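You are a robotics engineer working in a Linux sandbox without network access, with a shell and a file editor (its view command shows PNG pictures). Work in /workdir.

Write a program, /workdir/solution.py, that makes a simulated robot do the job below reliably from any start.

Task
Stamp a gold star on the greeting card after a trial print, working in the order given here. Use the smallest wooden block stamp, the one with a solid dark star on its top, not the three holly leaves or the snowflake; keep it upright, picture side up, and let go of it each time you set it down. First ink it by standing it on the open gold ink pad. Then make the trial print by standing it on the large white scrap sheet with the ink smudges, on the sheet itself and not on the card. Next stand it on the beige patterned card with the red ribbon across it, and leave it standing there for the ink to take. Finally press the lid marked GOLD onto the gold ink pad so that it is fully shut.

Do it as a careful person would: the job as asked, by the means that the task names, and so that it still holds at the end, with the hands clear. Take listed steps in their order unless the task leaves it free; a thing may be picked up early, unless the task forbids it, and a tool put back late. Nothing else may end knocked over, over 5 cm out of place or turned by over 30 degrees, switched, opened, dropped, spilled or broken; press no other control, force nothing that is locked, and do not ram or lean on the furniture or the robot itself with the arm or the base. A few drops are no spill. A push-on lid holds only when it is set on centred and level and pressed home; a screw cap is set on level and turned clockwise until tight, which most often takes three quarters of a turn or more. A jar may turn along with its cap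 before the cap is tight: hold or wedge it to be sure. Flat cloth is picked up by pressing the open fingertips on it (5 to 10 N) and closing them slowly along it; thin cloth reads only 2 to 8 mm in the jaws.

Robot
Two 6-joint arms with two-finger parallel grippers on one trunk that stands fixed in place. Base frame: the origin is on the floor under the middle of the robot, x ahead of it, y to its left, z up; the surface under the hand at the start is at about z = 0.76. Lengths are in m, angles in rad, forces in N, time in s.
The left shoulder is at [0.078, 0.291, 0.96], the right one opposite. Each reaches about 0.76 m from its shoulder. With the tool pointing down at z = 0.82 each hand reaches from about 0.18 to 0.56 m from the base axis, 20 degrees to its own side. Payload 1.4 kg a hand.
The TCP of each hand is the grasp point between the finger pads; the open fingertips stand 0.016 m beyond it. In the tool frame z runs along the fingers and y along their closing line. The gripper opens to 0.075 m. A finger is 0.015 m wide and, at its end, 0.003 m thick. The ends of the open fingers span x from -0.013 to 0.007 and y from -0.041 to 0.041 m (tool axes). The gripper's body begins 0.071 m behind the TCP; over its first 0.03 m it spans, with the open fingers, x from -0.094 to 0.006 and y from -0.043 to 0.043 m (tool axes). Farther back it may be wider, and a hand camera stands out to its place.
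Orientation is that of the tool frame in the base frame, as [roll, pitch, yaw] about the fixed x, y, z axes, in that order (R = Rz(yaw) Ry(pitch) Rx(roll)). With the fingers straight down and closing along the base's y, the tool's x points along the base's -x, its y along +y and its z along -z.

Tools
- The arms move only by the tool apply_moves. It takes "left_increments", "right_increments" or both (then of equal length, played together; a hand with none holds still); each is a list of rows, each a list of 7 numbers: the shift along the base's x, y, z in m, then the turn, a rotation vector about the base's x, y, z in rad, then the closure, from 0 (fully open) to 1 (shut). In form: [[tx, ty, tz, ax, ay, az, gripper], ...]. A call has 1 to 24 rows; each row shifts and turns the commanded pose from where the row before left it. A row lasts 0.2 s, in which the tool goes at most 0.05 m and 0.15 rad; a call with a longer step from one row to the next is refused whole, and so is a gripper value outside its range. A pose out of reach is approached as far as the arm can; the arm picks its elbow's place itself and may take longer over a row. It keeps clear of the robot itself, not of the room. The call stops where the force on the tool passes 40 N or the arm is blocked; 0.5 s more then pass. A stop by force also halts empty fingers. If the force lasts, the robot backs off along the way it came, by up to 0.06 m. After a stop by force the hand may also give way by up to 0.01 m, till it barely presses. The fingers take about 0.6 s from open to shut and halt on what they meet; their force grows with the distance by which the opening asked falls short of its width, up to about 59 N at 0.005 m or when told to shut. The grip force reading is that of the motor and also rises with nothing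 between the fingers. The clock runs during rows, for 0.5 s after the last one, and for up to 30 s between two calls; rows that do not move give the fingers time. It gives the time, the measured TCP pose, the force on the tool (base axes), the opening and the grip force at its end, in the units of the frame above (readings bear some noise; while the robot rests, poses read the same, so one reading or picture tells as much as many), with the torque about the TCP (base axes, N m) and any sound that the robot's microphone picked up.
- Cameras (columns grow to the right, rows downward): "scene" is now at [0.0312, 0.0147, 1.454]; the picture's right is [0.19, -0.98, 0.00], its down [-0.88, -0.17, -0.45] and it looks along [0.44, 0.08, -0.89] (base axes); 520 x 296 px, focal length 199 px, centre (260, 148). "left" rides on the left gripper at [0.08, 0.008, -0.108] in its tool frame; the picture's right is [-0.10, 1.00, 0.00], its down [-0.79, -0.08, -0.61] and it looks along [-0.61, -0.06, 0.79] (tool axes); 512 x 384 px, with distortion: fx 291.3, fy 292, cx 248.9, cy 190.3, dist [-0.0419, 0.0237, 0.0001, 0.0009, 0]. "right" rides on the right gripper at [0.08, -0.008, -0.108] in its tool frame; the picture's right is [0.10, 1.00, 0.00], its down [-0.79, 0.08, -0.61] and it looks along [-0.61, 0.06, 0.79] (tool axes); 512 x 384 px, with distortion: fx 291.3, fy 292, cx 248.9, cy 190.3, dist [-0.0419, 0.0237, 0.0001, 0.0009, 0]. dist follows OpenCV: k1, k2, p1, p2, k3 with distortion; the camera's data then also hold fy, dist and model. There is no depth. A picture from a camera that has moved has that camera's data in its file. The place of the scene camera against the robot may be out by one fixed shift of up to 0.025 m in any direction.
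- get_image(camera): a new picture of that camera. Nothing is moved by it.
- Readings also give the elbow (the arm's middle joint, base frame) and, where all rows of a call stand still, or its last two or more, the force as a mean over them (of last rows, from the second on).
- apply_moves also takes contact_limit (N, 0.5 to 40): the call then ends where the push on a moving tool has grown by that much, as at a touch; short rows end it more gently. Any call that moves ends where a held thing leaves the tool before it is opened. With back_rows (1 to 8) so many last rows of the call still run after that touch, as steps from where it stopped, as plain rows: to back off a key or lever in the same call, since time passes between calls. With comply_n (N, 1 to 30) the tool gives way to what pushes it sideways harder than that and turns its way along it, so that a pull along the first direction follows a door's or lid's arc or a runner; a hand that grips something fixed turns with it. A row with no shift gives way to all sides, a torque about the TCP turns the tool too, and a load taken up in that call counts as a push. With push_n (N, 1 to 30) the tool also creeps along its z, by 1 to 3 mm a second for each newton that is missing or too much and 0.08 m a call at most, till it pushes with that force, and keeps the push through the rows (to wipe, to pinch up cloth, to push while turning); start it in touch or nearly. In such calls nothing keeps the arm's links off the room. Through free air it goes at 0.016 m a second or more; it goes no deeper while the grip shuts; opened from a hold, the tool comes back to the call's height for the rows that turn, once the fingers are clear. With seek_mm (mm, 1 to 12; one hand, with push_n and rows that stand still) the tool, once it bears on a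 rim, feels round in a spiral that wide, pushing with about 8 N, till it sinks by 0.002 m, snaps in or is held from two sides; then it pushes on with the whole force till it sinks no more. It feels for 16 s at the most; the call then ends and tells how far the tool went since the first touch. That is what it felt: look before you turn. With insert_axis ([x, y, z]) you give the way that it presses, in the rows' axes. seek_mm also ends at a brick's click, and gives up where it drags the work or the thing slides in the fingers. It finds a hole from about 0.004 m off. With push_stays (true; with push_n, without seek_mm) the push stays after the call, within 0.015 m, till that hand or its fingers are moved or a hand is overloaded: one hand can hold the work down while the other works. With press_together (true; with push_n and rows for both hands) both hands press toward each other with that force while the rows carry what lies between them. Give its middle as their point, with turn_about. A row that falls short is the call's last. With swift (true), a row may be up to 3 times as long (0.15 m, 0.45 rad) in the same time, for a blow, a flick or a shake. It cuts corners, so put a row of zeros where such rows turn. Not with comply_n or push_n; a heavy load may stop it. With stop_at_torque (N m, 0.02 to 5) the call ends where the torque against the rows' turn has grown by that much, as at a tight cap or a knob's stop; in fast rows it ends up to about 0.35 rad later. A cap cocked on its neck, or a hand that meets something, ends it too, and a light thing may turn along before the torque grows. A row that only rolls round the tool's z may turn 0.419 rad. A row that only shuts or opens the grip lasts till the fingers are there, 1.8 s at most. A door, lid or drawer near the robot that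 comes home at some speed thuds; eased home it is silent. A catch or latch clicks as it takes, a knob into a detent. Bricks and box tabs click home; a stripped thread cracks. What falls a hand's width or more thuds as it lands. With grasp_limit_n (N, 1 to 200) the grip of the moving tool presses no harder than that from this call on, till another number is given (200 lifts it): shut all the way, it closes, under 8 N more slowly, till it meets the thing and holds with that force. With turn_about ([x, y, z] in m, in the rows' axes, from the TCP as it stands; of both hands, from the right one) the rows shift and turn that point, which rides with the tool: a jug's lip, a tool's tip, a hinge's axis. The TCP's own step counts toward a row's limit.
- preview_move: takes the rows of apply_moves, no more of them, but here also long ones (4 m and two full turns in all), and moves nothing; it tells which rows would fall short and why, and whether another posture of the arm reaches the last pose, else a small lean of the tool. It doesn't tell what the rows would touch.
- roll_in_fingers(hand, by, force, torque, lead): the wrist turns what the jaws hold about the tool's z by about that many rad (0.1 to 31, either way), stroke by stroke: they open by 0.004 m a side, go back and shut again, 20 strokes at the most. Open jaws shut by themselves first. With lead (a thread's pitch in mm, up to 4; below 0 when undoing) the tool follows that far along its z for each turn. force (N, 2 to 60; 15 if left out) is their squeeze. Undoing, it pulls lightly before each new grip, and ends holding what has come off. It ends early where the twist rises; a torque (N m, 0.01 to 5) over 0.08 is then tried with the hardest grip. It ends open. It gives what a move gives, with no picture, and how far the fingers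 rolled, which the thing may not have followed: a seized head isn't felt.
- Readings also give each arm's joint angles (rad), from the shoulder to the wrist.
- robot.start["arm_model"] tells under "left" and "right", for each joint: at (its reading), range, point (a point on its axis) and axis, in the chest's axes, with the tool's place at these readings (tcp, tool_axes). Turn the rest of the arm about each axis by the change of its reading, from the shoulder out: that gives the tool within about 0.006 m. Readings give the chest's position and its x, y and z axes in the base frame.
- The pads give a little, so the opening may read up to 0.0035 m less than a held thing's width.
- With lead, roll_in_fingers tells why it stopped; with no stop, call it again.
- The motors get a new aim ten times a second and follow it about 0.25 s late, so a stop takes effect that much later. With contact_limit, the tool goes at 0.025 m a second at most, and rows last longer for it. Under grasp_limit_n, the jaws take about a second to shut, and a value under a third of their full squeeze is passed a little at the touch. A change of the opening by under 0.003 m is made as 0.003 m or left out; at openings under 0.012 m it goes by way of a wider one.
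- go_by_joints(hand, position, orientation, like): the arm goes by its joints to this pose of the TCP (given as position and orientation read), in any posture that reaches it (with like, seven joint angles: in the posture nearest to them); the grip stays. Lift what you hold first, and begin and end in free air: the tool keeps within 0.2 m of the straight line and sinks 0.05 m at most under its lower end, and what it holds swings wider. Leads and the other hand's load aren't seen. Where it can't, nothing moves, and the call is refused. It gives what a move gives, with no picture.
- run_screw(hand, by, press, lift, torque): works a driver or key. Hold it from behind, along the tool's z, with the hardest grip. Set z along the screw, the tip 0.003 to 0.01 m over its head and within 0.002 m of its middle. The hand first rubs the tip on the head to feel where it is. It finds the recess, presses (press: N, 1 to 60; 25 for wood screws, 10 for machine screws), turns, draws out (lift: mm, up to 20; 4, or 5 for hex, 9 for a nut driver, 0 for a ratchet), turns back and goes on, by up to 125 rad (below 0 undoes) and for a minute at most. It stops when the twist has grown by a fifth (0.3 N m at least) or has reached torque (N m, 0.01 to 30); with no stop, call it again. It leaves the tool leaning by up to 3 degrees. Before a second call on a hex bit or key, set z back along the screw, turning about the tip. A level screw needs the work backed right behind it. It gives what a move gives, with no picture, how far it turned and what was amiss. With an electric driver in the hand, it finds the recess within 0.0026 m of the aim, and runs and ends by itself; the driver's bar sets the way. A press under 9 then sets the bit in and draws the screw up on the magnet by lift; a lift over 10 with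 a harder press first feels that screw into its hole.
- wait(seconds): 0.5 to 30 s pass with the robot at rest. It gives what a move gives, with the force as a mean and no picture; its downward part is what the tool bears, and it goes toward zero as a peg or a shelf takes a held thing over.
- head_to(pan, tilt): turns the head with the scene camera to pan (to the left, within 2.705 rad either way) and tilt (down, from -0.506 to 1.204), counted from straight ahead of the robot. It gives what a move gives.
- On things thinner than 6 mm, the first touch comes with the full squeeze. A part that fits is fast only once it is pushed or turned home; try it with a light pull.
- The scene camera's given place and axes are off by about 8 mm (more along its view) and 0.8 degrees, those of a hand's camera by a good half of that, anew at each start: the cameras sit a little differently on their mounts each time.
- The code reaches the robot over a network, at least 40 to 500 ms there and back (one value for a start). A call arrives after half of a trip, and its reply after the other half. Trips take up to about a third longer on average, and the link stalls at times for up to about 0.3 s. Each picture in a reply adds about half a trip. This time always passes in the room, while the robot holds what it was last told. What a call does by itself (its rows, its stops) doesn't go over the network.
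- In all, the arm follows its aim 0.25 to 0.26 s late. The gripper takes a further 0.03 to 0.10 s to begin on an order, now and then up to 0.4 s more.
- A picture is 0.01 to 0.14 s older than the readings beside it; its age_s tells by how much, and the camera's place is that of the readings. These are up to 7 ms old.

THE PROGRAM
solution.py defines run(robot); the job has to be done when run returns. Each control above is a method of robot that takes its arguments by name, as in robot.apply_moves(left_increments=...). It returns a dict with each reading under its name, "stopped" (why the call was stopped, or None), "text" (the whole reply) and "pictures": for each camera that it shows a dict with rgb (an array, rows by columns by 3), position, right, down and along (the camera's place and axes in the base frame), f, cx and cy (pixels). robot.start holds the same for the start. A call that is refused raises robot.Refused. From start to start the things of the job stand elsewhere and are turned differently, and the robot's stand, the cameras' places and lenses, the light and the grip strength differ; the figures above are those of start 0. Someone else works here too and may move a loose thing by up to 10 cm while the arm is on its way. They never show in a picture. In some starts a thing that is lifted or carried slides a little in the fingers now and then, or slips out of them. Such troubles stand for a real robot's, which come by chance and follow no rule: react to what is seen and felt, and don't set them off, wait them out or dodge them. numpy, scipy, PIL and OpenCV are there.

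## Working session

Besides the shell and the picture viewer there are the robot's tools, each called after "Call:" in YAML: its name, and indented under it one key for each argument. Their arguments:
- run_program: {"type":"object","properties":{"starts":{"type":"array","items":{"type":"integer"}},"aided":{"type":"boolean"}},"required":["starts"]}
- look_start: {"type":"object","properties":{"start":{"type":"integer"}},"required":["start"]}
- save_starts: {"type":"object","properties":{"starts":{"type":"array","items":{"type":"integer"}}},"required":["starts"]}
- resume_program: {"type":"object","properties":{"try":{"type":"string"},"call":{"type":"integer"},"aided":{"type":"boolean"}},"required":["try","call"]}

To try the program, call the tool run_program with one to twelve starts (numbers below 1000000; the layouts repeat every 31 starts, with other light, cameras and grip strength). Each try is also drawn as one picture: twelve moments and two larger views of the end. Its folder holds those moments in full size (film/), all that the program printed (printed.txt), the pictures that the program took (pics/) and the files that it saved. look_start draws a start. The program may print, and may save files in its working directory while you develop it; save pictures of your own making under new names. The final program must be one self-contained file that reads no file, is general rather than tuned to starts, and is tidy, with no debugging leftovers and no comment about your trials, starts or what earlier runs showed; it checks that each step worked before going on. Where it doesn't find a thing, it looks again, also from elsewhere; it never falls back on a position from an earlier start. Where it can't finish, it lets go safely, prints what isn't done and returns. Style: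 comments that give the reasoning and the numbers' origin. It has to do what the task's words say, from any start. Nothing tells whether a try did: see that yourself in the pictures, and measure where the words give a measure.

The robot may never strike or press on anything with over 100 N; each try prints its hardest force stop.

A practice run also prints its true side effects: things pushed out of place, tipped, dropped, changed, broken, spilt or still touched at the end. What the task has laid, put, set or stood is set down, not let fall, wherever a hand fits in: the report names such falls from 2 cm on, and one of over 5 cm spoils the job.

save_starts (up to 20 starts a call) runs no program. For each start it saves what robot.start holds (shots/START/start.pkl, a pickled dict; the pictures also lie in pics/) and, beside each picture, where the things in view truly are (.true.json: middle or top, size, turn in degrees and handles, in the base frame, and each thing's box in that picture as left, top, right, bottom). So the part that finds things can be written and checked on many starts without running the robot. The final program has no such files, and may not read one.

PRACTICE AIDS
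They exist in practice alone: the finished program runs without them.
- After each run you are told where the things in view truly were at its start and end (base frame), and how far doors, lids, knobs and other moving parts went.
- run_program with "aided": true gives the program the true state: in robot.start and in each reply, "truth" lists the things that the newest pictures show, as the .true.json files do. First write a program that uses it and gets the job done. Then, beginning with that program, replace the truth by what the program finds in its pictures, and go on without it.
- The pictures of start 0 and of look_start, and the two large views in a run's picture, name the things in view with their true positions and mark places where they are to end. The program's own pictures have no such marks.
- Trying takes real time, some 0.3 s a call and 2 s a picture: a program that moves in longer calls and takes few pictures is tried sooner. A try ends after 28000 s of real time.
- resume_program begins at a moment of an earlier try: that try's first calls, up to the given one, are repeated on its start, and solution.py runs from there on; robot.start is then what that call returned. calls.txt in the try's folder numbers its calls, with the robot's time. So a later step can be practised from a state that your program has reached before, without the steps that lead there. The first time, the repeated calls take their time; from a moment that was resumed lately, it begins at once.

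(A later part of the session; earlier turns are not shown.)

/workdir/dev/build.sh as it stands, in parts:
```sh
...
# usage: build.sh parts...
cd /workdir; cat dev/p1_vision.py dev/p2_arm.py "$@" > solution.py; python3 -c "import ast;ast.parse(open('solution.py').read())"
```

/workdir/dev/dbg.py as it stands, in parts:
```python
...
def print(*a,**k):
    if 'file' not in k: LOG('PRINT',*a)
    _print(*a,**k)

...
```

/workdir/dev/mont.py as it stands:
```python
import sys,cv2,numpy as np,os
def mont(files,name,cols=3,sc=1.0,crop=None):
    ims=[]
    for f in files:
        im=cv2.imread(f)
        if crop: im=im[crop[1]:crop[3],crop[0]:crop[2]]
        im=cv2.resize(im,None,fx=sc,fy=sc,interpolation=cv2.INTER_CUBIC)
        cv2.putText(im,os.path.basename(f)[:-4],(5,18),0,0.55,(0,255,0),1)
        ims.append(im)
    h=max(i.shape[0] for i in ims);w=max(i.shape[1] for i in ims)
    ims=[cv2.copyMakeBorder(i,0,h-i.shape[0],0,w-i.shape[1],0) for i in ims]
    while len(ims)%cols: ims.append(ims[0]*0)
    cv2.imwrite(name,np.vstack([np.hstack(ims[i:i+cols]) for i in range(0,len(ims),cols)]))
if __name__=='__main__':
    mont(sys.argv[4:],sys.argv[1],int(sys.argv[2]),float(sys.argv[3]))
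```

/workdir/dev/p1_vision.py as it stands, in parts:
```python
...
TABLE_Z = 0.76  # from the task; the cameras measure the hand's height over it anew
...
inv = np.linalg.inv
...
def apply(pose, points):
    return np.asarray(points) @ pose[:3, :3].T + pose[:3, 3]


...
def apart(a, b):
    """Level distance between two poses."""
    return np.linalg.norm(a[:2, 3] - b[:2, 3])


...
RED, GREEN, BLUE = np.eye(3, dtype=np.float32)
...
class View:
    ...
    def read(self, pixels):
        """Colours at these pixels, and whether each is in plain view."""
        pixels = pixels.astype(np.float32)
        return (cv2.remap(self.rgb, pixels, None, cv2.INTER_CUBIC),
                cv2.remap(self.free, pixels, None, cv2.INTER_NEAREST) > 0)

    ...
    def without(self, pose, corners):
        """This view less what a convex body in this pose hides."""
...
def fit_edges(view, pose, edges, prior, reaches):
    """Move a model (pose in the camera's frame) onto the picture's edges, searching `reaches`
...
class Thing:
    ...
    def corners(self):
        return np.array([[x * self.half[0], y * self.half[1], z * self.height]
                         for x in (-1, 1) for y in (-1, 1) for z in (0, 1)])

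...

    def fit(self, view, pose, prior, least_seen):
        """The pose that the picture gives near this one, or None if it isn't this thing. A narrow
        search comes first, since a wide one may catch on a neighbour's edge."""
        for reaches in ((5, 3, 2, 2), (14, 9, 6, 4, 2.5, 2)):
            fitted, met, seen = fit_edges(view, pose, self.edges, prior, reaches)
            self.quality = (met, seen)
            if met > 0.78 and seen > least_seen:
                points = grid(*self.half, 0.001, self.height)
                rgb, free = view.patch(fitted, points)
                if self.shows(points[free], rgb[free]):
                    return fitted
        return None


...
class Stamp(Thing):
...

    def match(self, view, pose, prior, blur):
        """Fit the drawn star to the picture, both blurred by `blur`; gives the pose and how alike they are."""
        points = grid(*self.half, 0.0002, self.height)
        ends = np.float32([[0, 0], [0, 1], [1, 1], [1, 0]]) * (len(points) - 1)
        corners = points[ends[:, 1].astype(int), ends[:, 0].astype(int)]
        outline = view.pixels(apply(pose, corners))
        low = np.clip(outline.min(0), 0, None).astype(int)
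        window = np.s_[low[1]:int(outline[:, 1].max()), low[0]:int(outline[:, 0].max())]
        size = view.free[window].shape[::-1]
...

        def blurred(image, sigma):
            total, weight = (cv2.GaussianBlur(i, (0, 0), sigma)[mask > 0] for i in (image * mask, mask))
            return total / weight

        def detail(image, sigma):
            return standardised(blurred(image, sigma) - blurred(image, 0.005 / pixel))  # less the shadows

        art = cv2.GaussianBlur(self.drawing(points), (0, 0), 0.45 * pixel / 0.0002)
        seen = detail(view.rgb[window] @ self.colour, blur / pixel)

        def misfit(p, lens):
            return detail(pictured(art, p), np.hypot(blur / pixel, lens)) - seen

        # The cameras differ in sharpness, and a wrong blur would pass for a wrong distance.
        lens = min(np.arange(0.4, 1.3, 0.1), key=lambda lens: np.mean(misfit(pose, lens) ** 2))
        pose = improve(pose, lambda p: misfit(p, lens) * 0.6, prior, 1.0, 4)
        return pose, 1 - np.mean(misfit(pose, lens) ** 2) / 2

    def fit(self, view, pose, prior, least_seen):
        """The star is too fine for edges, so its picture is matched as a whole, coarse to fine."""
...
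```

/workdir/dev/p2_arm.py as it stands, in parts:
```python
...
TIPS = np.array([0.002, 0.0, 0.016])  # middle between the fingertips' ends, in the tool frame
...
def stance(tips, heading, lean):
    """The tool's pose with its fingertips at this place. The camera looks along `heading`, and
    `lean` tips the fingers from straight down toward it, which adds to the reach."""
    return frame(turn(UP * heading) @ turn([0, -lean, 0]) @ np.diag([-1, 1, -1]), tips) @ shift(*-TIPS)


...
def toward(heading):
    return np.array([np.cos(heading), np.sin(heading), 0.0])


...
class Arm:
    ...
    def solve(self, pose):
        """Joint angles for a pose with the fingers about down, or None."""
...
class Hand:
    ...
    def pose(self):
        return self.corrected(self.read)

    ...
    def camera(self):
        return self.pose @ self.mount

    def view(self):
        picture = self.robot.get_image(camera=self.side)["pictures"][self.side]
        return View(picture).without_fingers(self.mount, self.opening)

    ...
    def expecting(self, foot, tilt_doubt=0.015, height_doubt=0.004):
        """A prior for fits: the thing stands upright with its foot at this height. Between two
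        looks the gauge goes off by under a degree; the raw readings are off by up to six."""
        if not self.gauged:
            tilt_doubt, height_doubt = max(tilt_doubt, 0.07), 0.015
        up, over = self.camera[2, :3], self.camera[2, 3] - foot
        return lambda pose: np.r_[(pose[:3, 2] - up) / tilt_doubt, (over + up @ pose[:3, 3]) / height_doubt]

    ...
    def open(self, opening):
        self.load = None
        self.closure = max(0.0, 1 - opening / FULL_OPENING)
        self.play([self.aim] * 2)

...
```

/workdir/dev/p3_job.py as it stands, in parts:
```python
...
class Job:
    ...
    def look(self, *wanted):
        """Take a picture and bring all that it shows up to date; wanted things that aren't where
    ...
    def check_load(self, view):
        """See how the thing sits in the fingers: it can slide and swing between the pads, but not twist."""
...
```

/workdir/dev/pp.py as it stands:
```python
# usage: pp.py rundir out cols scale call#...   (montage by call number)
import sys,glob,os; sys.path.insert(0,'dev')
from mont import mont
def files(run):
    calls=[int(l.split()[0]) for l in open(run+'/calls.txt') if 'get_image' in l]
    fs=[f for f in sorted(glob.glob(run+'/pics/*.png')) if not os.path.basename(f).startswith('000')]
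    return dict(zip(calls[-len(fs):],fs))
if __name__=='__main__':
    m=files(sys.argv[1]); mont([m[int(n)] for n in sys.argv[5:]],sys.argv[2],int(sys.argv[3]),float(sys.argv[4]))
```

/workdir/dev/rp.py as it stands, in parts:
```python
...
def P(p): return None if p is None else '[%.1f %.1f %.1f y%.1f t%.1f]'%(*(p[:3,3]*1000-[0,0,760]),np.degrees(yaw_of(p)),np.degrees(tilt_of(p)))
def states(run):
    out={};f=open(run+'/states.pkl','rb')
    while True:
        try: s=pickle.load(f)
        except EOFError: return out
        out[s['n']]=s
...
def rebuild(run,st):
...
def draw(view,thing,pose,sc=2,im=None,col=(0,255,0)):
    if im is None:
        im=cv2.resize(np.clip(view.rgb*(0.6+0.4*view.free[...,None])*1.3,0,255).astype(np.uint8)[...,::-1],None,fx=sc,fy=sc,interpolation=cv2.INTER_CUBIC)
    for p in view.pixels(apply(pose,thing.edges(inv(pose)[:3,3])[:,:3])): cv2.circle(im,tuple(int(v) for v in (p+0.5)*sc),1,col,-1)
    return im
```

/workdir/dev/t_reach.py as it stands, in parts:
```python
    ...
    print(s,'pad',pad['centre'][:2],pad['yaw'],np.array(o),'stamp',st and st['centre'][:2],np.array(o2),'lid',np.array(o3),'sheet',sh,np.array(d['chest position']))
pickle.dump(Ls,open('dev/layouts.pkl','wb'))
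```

```bash
cd /workdir && grep -A16 -m2 'PLAN.*scrap' runs/018_start2/log.txt | tail -18 | cut -c1-150; python3 dev/pp.py runs/018_start2 /tmp/a.png 3 1 131 135 137; python3 dev/pp.py runs/018_start4 /tmp/b.png 3 1 66 73 80; python3 -c "
import cv2,numpy as np
cv2.imwrite('/tmp/m1.png',np.vstack([cv2.imread('/tmp/a.png'),cv2.imread('/tmp/b.png')]))"
```

```text
--
PLAN the star stamp -> a free place on the scrap sheet: right lean 0.52 take 23 set 43 fwd 0.000
 #129 r tips [569.  -88.1  76.9] h23 sag [0.4 4.3] d4.0 OK Stamp [570.7 -86.9 16.6 y-66.9 t0.1] q[0.97, 0.6] 
  closed in 0.050 off [1.6 1.2 1.4]
 #131 r tips [570.5 -86.5  48.5] h23 sag [0.5 3.6] d6.8 OK Stamp [567.6 -87.8 16.6 y-66.8 t0.0] q[0.98, 0.49] 
 #133 r tips [567.  -88.5  47. ] h23 sag [0.6 3.6] d8.3 OK Stamp [566.8 -87.7 16.8 y-66.0 t0.0] q[0.89, 0.46] 
  closed in 0.022 off [-0.1  0.8  3.5]
 #135 r tips [567.9 -87.   32.3] h24 sag [0.7 3.8] d6.9 OK Stamp [561.6 -90.2 18.9 y-66.7 t0.2] q[0.91, 0.59] 
 #137 r tips [558.3 -92.4  23. ] h23 sag [0.7 3.8] d6.9 MISS Stamp [561.6 -90.2 18.9 y-66.7 t0.2] q[0.0] 
PRINT Beginning again: the star stamp is no longer where it was.
DONE recover
 #140 r tips [441.   55.5 116.2] h43 sag [0.4 4.3] d3.4 OK Blank [439.5 55.0 0.0 y0.0 t0.0] q[] 
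 #142 r tips [544.9 -97.7 113.7] h23 sag [0.4 4.3] d2.3 OK Stamp [569.9 -86.6 15.1 y-66.9 t0.0] q[0.99, 0.63] 
PLAN the star stamp -> a free place on the scrap sheet: right lean 0.52 take 23 set 43 fwd 0.000
 #146 r tips [571.4 -86.5  81.3] h23 sag [0.4 4.3] d2.3 OK Stamp [576.0 -86.0 18.3 y-66.9 t0.1] q[0.97, 0.55] 
  closed in 0.050 off [ 4.6  0.5 -1.3]
 #148 r tips [576.2 -85.3  46.8] h23 sag [0.5 3.6] d7.6 OK Stamp [566.8 -90.3 17.5 y-66.6 t0.2] q[0.93, 0.5] 
 #150 r tips [562.5 -91.6  44.1] h24 sag [0.6 3.6] d8.2 MISS Stamp [566.8 -90.3 17.5 y-66.6 t0.2] q[0.71] 
```

View /tmp/m1.png

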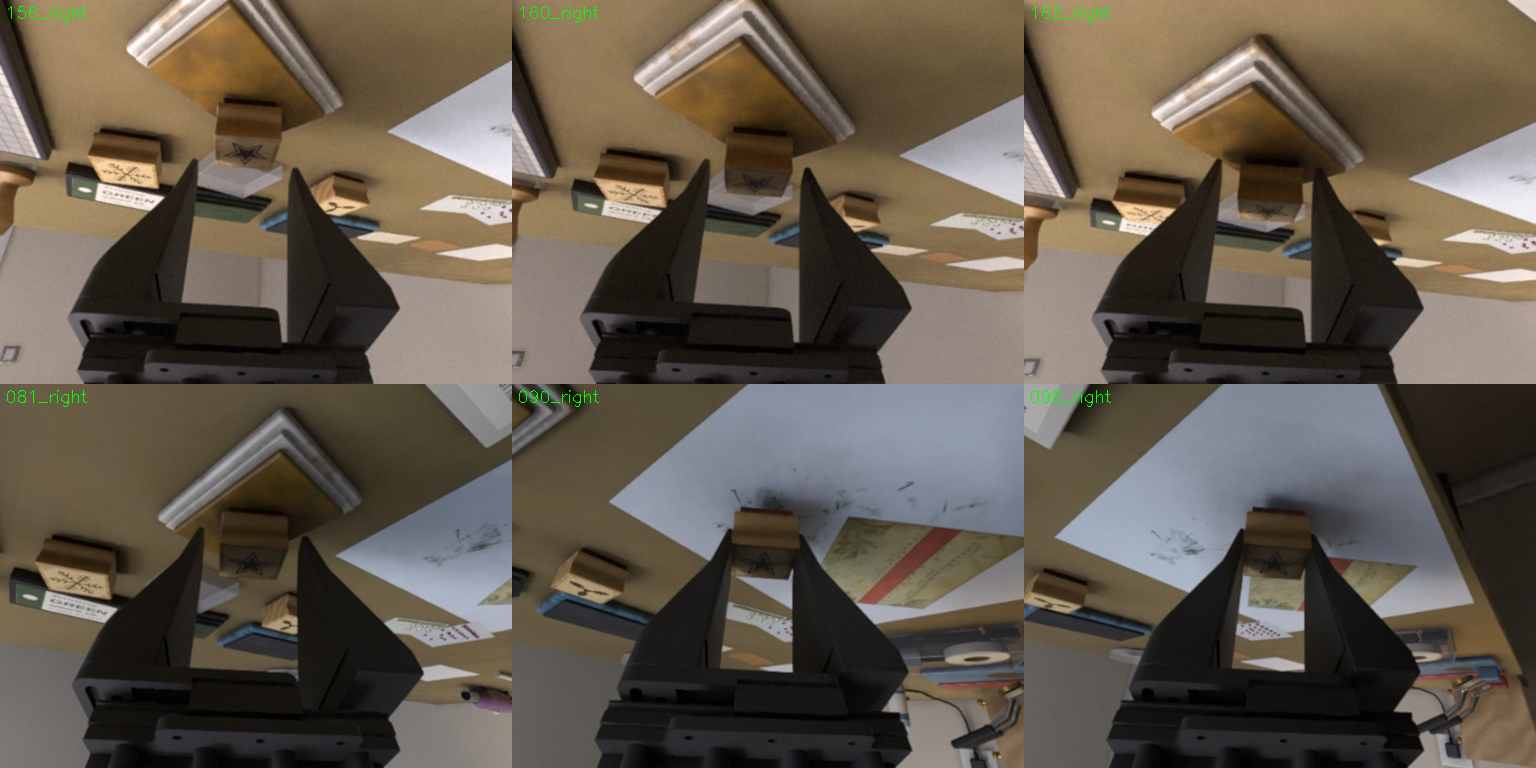

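```bash
cd /workdir && cat > /tmp/t.py <<'E'
exec(open('dev/rp.py').read())
run='runs/018_start4';S=states(run)
j,w=rebuild(run,S[73]);arm=j.right.arm
print('elbow margin by distance (cols) and lean (rows), tips z=.77/.815, heading=bearing')
ds=np.arange(0.40,0.62,0.02);print('     ',ds)
for lean in (0,.15,.3,.42,.52):
    row=[]
    for d in ds:
        a=[arm.solve(stance(arm.points[0]*[1,1,0]+d*toward(0.5)+[0,0,z],0.5,lean)) for z in (0.77,0.815)]
        row.append(-1 if any(x is None for x in a) else min(x[2] for x in a)-0.24)
    print(lean,np.array(row))
ims=[]
for n,st in S.items():
    if 'blank' in st['wanted'] and n in (49,48,47,46,45,44,73,80,87,98):
        j,w=rebuild(run,st);h=j.hand;v=h.view()
        if h.load: v=v.without(inv(h.mount)@h.hold,h.load.corners())
        rgb=v.rgb;paper=(rgb@BLUE>np.maximum(0.87*(rgb@RED),50));ratio=rgb@BLUE>0.87*(rgb@RED)
        im=np.clip(rgb*1.3,0,255).astype(np.uint8)[...,::-1].copy()
        im[~ratio&(v.free>0),2]=200;im[ratio&~paper&(v.free>0),1]=200
        cv2.putText(im,str(n),(5,20),0,0.6,(0,255,0));ims.append(im[:290])
print(len(ims))
while len(ims)%3: ims.append(ims[0]*0)
cv2.imwrite('/tmp/m1.png',np.vstack([np.hstack(ims[i:i+3]) for i in range(0,len(ims),3)]))
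L=pickle.load(open('dev/layouts.pkl','rb'));print(type(L),list(L)[:3] if isinstance(L,dict) else len(L), list(L[0])[:3])
E
python3 /tmp/t.py; grep Blank runs/018_start4/log.txt | head -3 | cut -c1-150
```

```text
elbow margin by distance (cols) and lean (rows), tips z=.77/.815, heading=bearing
      [0.4  0.42 0.44 0.46 0.48 0.5  0.52 0.54 0.56 0.58 0.6 ]
0 [ 1.1   0.95  0.76  0.52 -1.   -1.   -1.   -1.   -1.   -1.   -1.  ]
0.15 [ 1.34  1.22  1.08  0.93  0.74  0.49 -1.   -1.   -1.   -1.   -1.  ]
0.3 [ 1.56  1.46  1.34  1.22  1.08  0.92  0.73  0.48 -1.   -1.   -1.  ]
0.42 [ 1.73  1.63  1.52  1.41  1.29  1.16  1.02  0.85  0.65  0.33 -1.  ]
0.52 [1.86 1.76 1.67 1.56 1.45 1.34 1.21 1.07 0.91 0.72 0.46]
6
<class 'dict'> [0, 1, 2] ['star stamp', 'gold ink pad', 'scrap card sheet']
 #42 r tips [ 338.5 -121.   193.8] h33 sag [4.4 2.4] d-1.3 MISS Blank None q[] 
 #45 r tips [ 460.  -138.8  192.3] h22 sag [4.8 3.6] d-3.6 MISS Blank None q[] 
 #48 r tips [361.5  81.5 185.9] h52 sag [5.  3.3] d1.8 OK Blank [437.1 79.0 0.0 y0.0 t0.0] q[] 
```

View /tmp/m1.png

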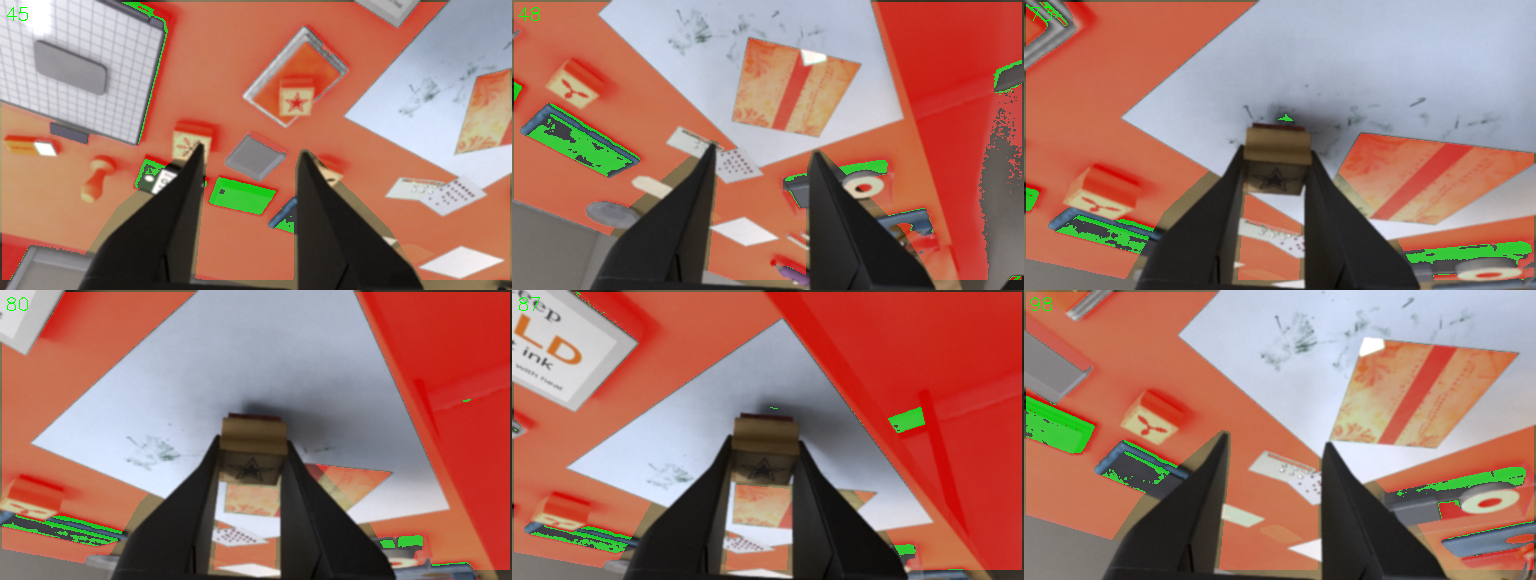

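```bash
cd /workdir && cat > /tmp/t.py <<'E'
src=open('dev/rp.py').read()
import sys
exec(src)
import inspect
code=open('dev/p1_vision.py').read()
a=code.index('    def match(');b=code.index('    def fit(self, view, pose, prior, least_seen):\n        """The star')
import textwrap
m=textwrap.dedent(code[a:b])
def variant(k,w):
    s=m.replace('0.45 * pixel / 0.0002)','%s * pixel / 0.0002 / (inv(pose)[2,3]-self.height) * np.linalg.norm(pose[:3,3]))'%k) if k else m
    s=s.replace('* 0.6, prior','* %s, prior'%w)
    d={};exec(s,globals(),d);return d['match']
for run,ns in (('runs/018_start4',(54,56,60,66,68,71,73,78,87)),('runs/018_start2',(129,131,133,135,137,146,148,150))):
  S=states(run)
  for n in ns:
    st=S[n];out=[]
    for k,w in ((0,.6),(.3,.6),(.45,.6),(.45,.2)):
        Stamp.match=variant(k,w)
        j,wd=rebuild(run,st);j.look(*[t for t in wd if t is j.stamp]);h=j.hand
        out.append((P(j.stamp.pose)[:19] if not h.load else str(np.round(h.hold[:3,3]*1000,1)))+' %.2f'%j.stamp.quality[0])
    print(n,'%.0f'%((apply(h.pose,TIPS)[2]-.76)*1000),' | '.join(out),P(j.pad.pose)[:17])
E
python3 /tmp/t.py
```

```text
54 76 [500.5 -66.8 17.3 y 0.96 | [500.5 -66.9 17.3 y 0.96 | [500.2 -67.1 17.7 y 0.96 | [501.9 -66.0 15.9 y 0.96 [496.6 -68.6 0.0 
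56 48 [498.4 -67.3 16.8 y 0.98 | [498.8 -67.1 16.5 y 0.98 | [498.1 -67.6 17.1 y 0.98 | [499.6 -66.6 15.8 y 0.98 [498.3 -66.7 0.0 
60 29 [495.1 -69.2 18.4 y 0.96 | [496.5 -68.4 17.5 y 0.97 | [495.6 -68.9 18.1 y 0.96 | [498.5 -67.1 16.0 y 0.97 [498.6 -67.0 0.0 
66 30 [495.2 -70.1 19.0 y 0.89 | [496.0 -69.6 18.6 y 0.89 | [495.6 -69.8 18.8 y 0.90 | [499.3 -67.5 16.3 y 0.90 [498.6 -67.0 0.0 
68 30 [ 4.7  0.  27.2] 0.73 | [ 4.7  0.  27.2] 0.73 | [ 4.7  0.  27.2] 0.74 | [ 4.7  0.  27.2] 0.75 [498.6 -67.0 0.0 
71 50 [ 0.9  0.3 32.4] 0.90 | [ 5.6 -0.1 26.2] 0.88 | [ 7.7 -0.4 23.5] 0.87 | [ 5.6 -0.2 26.1] 0.88 [498.6 -67.0 0.0 
73 28 [-0.4  0.4 34.2] 0.89 | [ 2.7  0.1 30. ] 0.89 | [ 5.5 -0.1 26.3] 0.87 | [ 1.8  0.2 31.2] 0.89 [498.6 -67.0 0.0 
78 49 [ 6.3 -0.3 25.3] 0.86 | [ 7.  -0.3 24.3] 0.86 | [ 4.5 -0.  27.7] 0.83 | [ 5.6 -0.1 26.1] 0.86 [498.6 -67.0 0.0 
87 26 [ 4.4 -0.  27.8] 0.81 | [ 4.4 -0.  27.8] 0.83 | [ 4.4 -0.  27.8] 0.79 | [ 4.4 -0.  27.8] 0.82 [498.6 -67.0 0.0 
129 77 [570.7 -86.9 16.6 y 0.97 | [570.5 -87.0 16.7 y 0.97 | [570.7 -86.9 16.6 y 0.97 | [571.8 -86.4 15.7 y 0.97 [554.4 -97.4 0.0 
131 48 [567.6 -87.8 16.6 y 0.98 | [568.4 -87.4 16.1 y 0.98 | [568.4 -87.4 16.1 y 0.98 | [569.1 -87.1 15.6 y 0.98 [554.4 -97.4 0.0 
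133 47 [566.8 -87.7 16.8 y 0.89 | [567.6 -87.3 16.3 y 0.89 | [566.7 -87.8 16.8 y 0.89 | [568.5 -86.9 15.7 y 0.89 [554.3 -97.0 0.0 
135 32 [561.6 -90.2 18.9 y 0.91 | [566.2 -87.9 16.6 y 0.92 | [565.9 -88.1 16.8 y 0.92 | [568.1 -86.9 15.7 y 0.92 [553.8 -96.9 0.0 
137 23 [561.6 -90.2 18.9 y 0.00 | [561.6 -90.2 18.9 y 0.00 | [561.6 -90.2 18.9 y 0.00 | [561.6 -90.2 18.9 y 0.00 [553.8 -96.3 1.9 
146 81 [576.0 -86.0 18.3 y 0.97 | [576.2 -85.9 18.1 y 0.97 | [576.4 -85.8 17.9 y 0.97 | [578.8 -84.6 15.9 y 0.96 [554.6 -97.3 0.0 
148 47 [566.8 -90.3 17.5 y 0.93 | [567.7 -89.8 16.8 y 0.93 | [567.8 -89.8 16.8 y 0.93 | [569.3 -89.0 15.7 y 0.93 [554.7 -99.3 0.0 
150 44 [566.8 -90.3 17.5 y 0.71 | [566.8 -90.3 17.5 y 0.72 | [566.8 -90.3 17.5 y 0.72 | [566.8 -90.3 17.5 y 0.72 [555.1 -98.3 0.0 
```

```bash
cd /workdir && grep -v TRUE runs/018_start1/log.txt | grep -v 'closed in' | grep -A200 -m1 'PLAN the GOLD' | grep -v grasp_limit | sed -e 's/ sag \[[^]]*\] d[-0-9.]*//' -e 's/load \[[^]]*\]//' | cut -c1-170 | awk 'NR<12 || NR>48'; grep TRUE runs/018_start1/log.txt | tail -2
```

```text
PLAN the GOLD lid -> the gold ink pad: right lean 0.30 take 92 set 25 fwd 0.000
 #169 r tips [ 490.8 -100.3  112.2] h25 OK Pad [495.7 -106.0 0.0 y25.3 t0.0] q[0.99, 0.91, 0.59, 0.63, 0.94] 
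 #171 r tips [ 370.4 -128.4  107.1] h29 OK Lid [369.3 -118.5 0.0 y92.7 t0.0] q[1.0, 1.0, 0.76, 0.67] 
PLAN the GOLD lid -> the gold ink pad: right lean 0.30 take 93 set 25 fwd 0.000
 #175 r tips [ 368.7 -119.6   54. ] h92 OK Lid [372.3 -115.7 0.0 y92.5 t0.0] q[1.0, 1.0, 0.79, 0.68] 
 #177 r tips [ 371.5 -116.3   25.1] h93 OK Lid [371.1 -114.8 0.0 y92.5 t0.0] q[0.99, 1.0, 0.79, 0.68] 
 #179 r tips [ 370.  -115.1    4. ] h92 OK Lid [371.3 -114.5 0.0 y92.4 t0.0] q[0.94, 0.9, 0.76, 0.68] 
 #181 r tips [ 370.1 -114.7    3.8] h92 OK   hold [ 2.5  0.2 19.7] q[0.98, 0.82, 0.77, 0.68]
 #184 r tips [507.1 -93.1  42.4] h25 MISS Pad [495.8 -98.4 0.1 y24.8 t0.3] q[0.34, 0.38]  hold [ 4.1  0.1 24.3] q[0.85, 0.85, 0.81, 0.68]
 #186 r tips [506.2 -92.3  42.9] h25 MISS Pad [495.8 -98.4 0.1 y24.8 t0.3] q[0.35, 0.37]  hold [ 4.   0.1 24.3] q[0.84, 0.85, 0.81, 0.68]
 #188 r tips [ 452.  -118.2   40.8] h25 MISS Pad [495.8 -98.4 0.1 y24.8 t0.3] q[0.19, 0.85]  hold [ 3.9  0.  24.5] q[0.98, 0.85, 0.81, 0.69]
DONE recover
 #270 r tips [ 499.6 -100.9  110.8] h25 OK Pad [496.6 -108.3 0.0 y24.9 t0.0] q[1.0, 0.89, 0.59, 0.64, 0.94] 
 #272 r tips [ 368.8 -118.7  110.6] h30 OK Lid [367.9 -119.8 2.2 y92.9 t1.8] q[1.0, 1.0, 0.73, 0.66] 
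PLAN the GOLD lid -> the gold ink pad: right lean 0.30 take 93 set 25 fwd 0.000
 #276 r tips [ 368.1 -118.9   56.8] h93 OK Lid [371.3 -117.5 1.0 y92.6 t1.5] q[1.0, 1.0, 0.81, 0.68] 
 #278 r tips [ 371.7 -117.6   27. ] h93 OK Lid [371.4 -118.0 1.1 y92.6 t1.6] q[0.99, 1.0, 0.8, 0.68] 
 #280 r tips [ 371.6 -118.     5.1] h93 OK Lid [371.2 -118.8 0.6 y92.7 t1.5] q[0.91, 0.92, 0.8, 0.69] 
 #282 r tips [ 371.4 -118.3    4.6] h93 OK   hold [ 3.9  0.  19.4] q[0.99, 0.83, 0.8, 0.69]
   #284 t=449.7 {} [ 507.1 -104.1  817.5] [-0.1, -1.2, -0.9] 0.0483 ['stopped in row 17 (right hand): the held thing left the tool; the commanded pose is now the measured
PRINT Beginning again: the right arm fell short: stopped in row 17 (right hand): the held thing left the tool; the commanded pose is now the measured one.
DONE recover
 #288 r tips [ 496.8 -109.2  111.6] h24 MISS Pad [496.6 -108.3 0.0 y24.9 t0.0] q[0.29, 0.7] 
 #290 r tips [ 497.1 -108.7  178.3] h24 MISS Pad [496.6 -108.3 0.0 y24.9 t0.0] q[0.14, 0.71] 
 #292 r tips [ 496.9 -107.3  151.6] h75 MISS Pad [496.6 -108.3 0.0 y24.9 t0.0] q[0.18, 0.49] 
 #294 r tips [ 497.6 -109.5  149. ] h-28 MISS Pad [496.6 -108.3 0.0 y24.9 t0.0] q[0.18, 0.88] 
 #296 r tips [ 339.3 -120.2  189.4] h33 MISS Pad [496.6 -108.3 0.0 y24.9 t0.0] q[0.53, 0.5] 
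 #298 r tips [ 460.5 -140.3  189.9] h22 MISS Pad [496.6 -108.3 0.0 y24.9 t0.0] q[0.28, 0.63] 
 #300 r tips [359.4  80.2 189.9] h52 MISS Pad [496.6 -108.3 0.0 y24.9 t0.0] q[0.26, 1.0] 
 #302 r tips [463.4 -11.6 191.5] h36 MISS Pad [496.6 -108.3 0.0 y24.9 t0.0] q[0.51, 0.66] 
 #304 r tips [ 319.  -250.   190.3] h11 MISS Pad [496.6 -108.3 0.0 y24.9 t0.0] q[0.14, 0.74] 
 #306 r tips [ 461.7 -249.5  189.9] h7 MISS Pad [496.6 -108.3 0.0 y24.9 t0.0] q[0.32, 0.56] 
 #309 l tips [340.  178.7 194.7] h-23 MISS Pad [496.6 -108.3 0.0 y24.9 t0.0] q[0.46, 0.76] 
 #311 l tips [461.5 159.9 190.7] h-19 MISS Pad [496.6 -108.3 0.0 y24.9 t0.0] q[0.37, 0.76] 
 #313 l tips [358.1 -39.5 190. ] h-49 MISS Pad [496.6 -108.3 0.0 y24.9 t0.0] q[0.14, 0.73] 
 #315 l tips [480.1  40.5 189.4] h-31 MISS Pad [496.6 -108.3 0.0 y24.9 t0.0] q[0.32, 1.0] 
 #318 r tips [ 340.3 -120.3  189.9] h78 MISS Pad [496.6 -108.3 0.0 y24.9 t0.0] q[0.23, 0.68] 
 #320 r tips [ 458.7 -140.   190.2] h67 MISS Pad [496.6 -108.3 0.0 y24.9 t0.0] q[0.48, 0.78] 
 #322 r tips [360.3  79.9 189.5] h97 MISS Pad [496.6 -108.3 0.0 y24.9 t0.0] q[0.26, 0.61] 
 #324 r tips [447.4 -22.5 188.2] h82 MISS Pad [496.6 -108.3 0.0 y24.9 t0.0] q[0.53, 0.7] 
 #326 r tips [ 319.1 -249.6  189.5] h57 MISS Pad [496.6 -108.3 0.0 y24.9 t0.0] q[0.08, 0.54] 
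 #328 r tips [ 460.3 -249.6  190. ] h53 MISS Pad [496.6 -108.3 0.0 y24.9 t0.0] q[0.44, 0.85] 
 #331 l tips [339.2 179.8 187.8] h-69 MISS Pad [496.6 -108.3 0.0 y24.9 t0.0] q[0.36, 0.64] 
 #333 l tips [460.  159.7 190.5] h-65 MISS Pad [496.6 -108.3 0.0 y24.9 t0.0] q[0.39, 0.47] 
 #335 l tips [359.7 -39.6 190.7] h-95 MISS Pad [496.6 -108.3 0.0 y24.9 t0.0] q[0.14, 0.99] 
 #337 l tips [465.7  49.  190.6] h-78 MISS Pad [496.6 -108.3 0.0 y24.9 t0.0] q[0.33, 0.69] 
PRINT Giving up, as the gold ink pad was not found. Not done: shut the ink pad, see that the stamp is still on the card.
DONE recover
        TRUE lid-pad [ -9.3 126.6] dyaw 68 tilt 0 z [0.76, 0.772] pad [0.495, -0.109] 22.0
        TRUE lid-pad [ -9.3 126.6] dyaw 68 tilt 0 z [0.76, 0.772] pad [0.495, -0.109] 22.0
```

```bash
cd /workdir && cat > /tmp/t.py <<'E'
exec(open('dev/rp.py').read())
run='runs/018_start1';S=states(run);ims=[]
for n,st in S.items():
    if st['load']=='lid' and 'pad' in st['wanted'] and apart(st['poses']['pad'],st['read'])<0.03 and len(ims)<6:
        j,w=rebuild(run,st);h=j.hand;v=h.view();j.check_load(v);v=v.without(inv(h.mount)@h.hold,h.load.corners())
        g=inv(h.camera)@j.pad.pose;im=draw(v,j.pad,g,3,col=(0,0,255));o=[]
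        for reaches,col in (((5,3,2,2),(255,0,0)),((14,9,6,4,2.5,2),(0,255,0))):
            p,met,seen=fit_edges(v,g,j.pad.edges,h.expecting(TABLE_Z),reaches);draw(v,j.pad,p,3,im,col);o.append('%s %.2f %.2f'%(P(h.camera@p),met,seen))
        print(n,st['ok'],P(j.pad.pose),*o)
        ims.append(im[0:390,420:1140])
cv2.imwrite('/tmp/m1.png',np.vstack([np.hstack(ims[i:i+2]) for i in range(0,len(ims),2)]))
E
python3 /tmp/t.py
```

```text
184 False [495.8 -98.4 0.1 y24.8 t0.3] [494.6 -99.1 -0.0 y23.4 t0.0] 0.10 0.37 [499.7 -106.8 -5.6 y24.9 t0.7] 0.47 0.38
186 False [495.8 -98.4 0.1 y24.8 t0.3] [494.9 -98.8 -0.0 y23.1 t0.0] 0.16 0.38 [500.7 -108.6 -5.6 y25.0 t0.8] 0.58 0.38
192 True [499.1 -102.5 -3.3 y25.3 t0.3] [498.0 -104.6 0.4 y28.1 t0.0] 0.12 0.38 [496.8 -109.8 0.6 y25.1 t0.4] 0.91 0.34
194 False [496.8 -109.8 0.6 y25.1 t0.4] [496.5 -109.2 1.2 y25.2 t0.5] 0.75 0.36 [496.5 -109.1 1.1 y25.3 t0.5] 0.73 0.36
196 False [496.8 -109.8 0.6 y25.1 t0.4] [496.4 -109.4 0.4 y25.1 t0.5] 0.73 0.37 [496.4 -109.4 0.4 y25.1 t0.5] 0.73 0.37
202 True [497.3 -102.5 -3.2 y24.1 t0.1] [497.7 -105.3 -4.2 y24.9 t0.4] 0.57 0.38 [495.9 -107.4 0.6 y25.5 t0.4] 0.85 0.36
```

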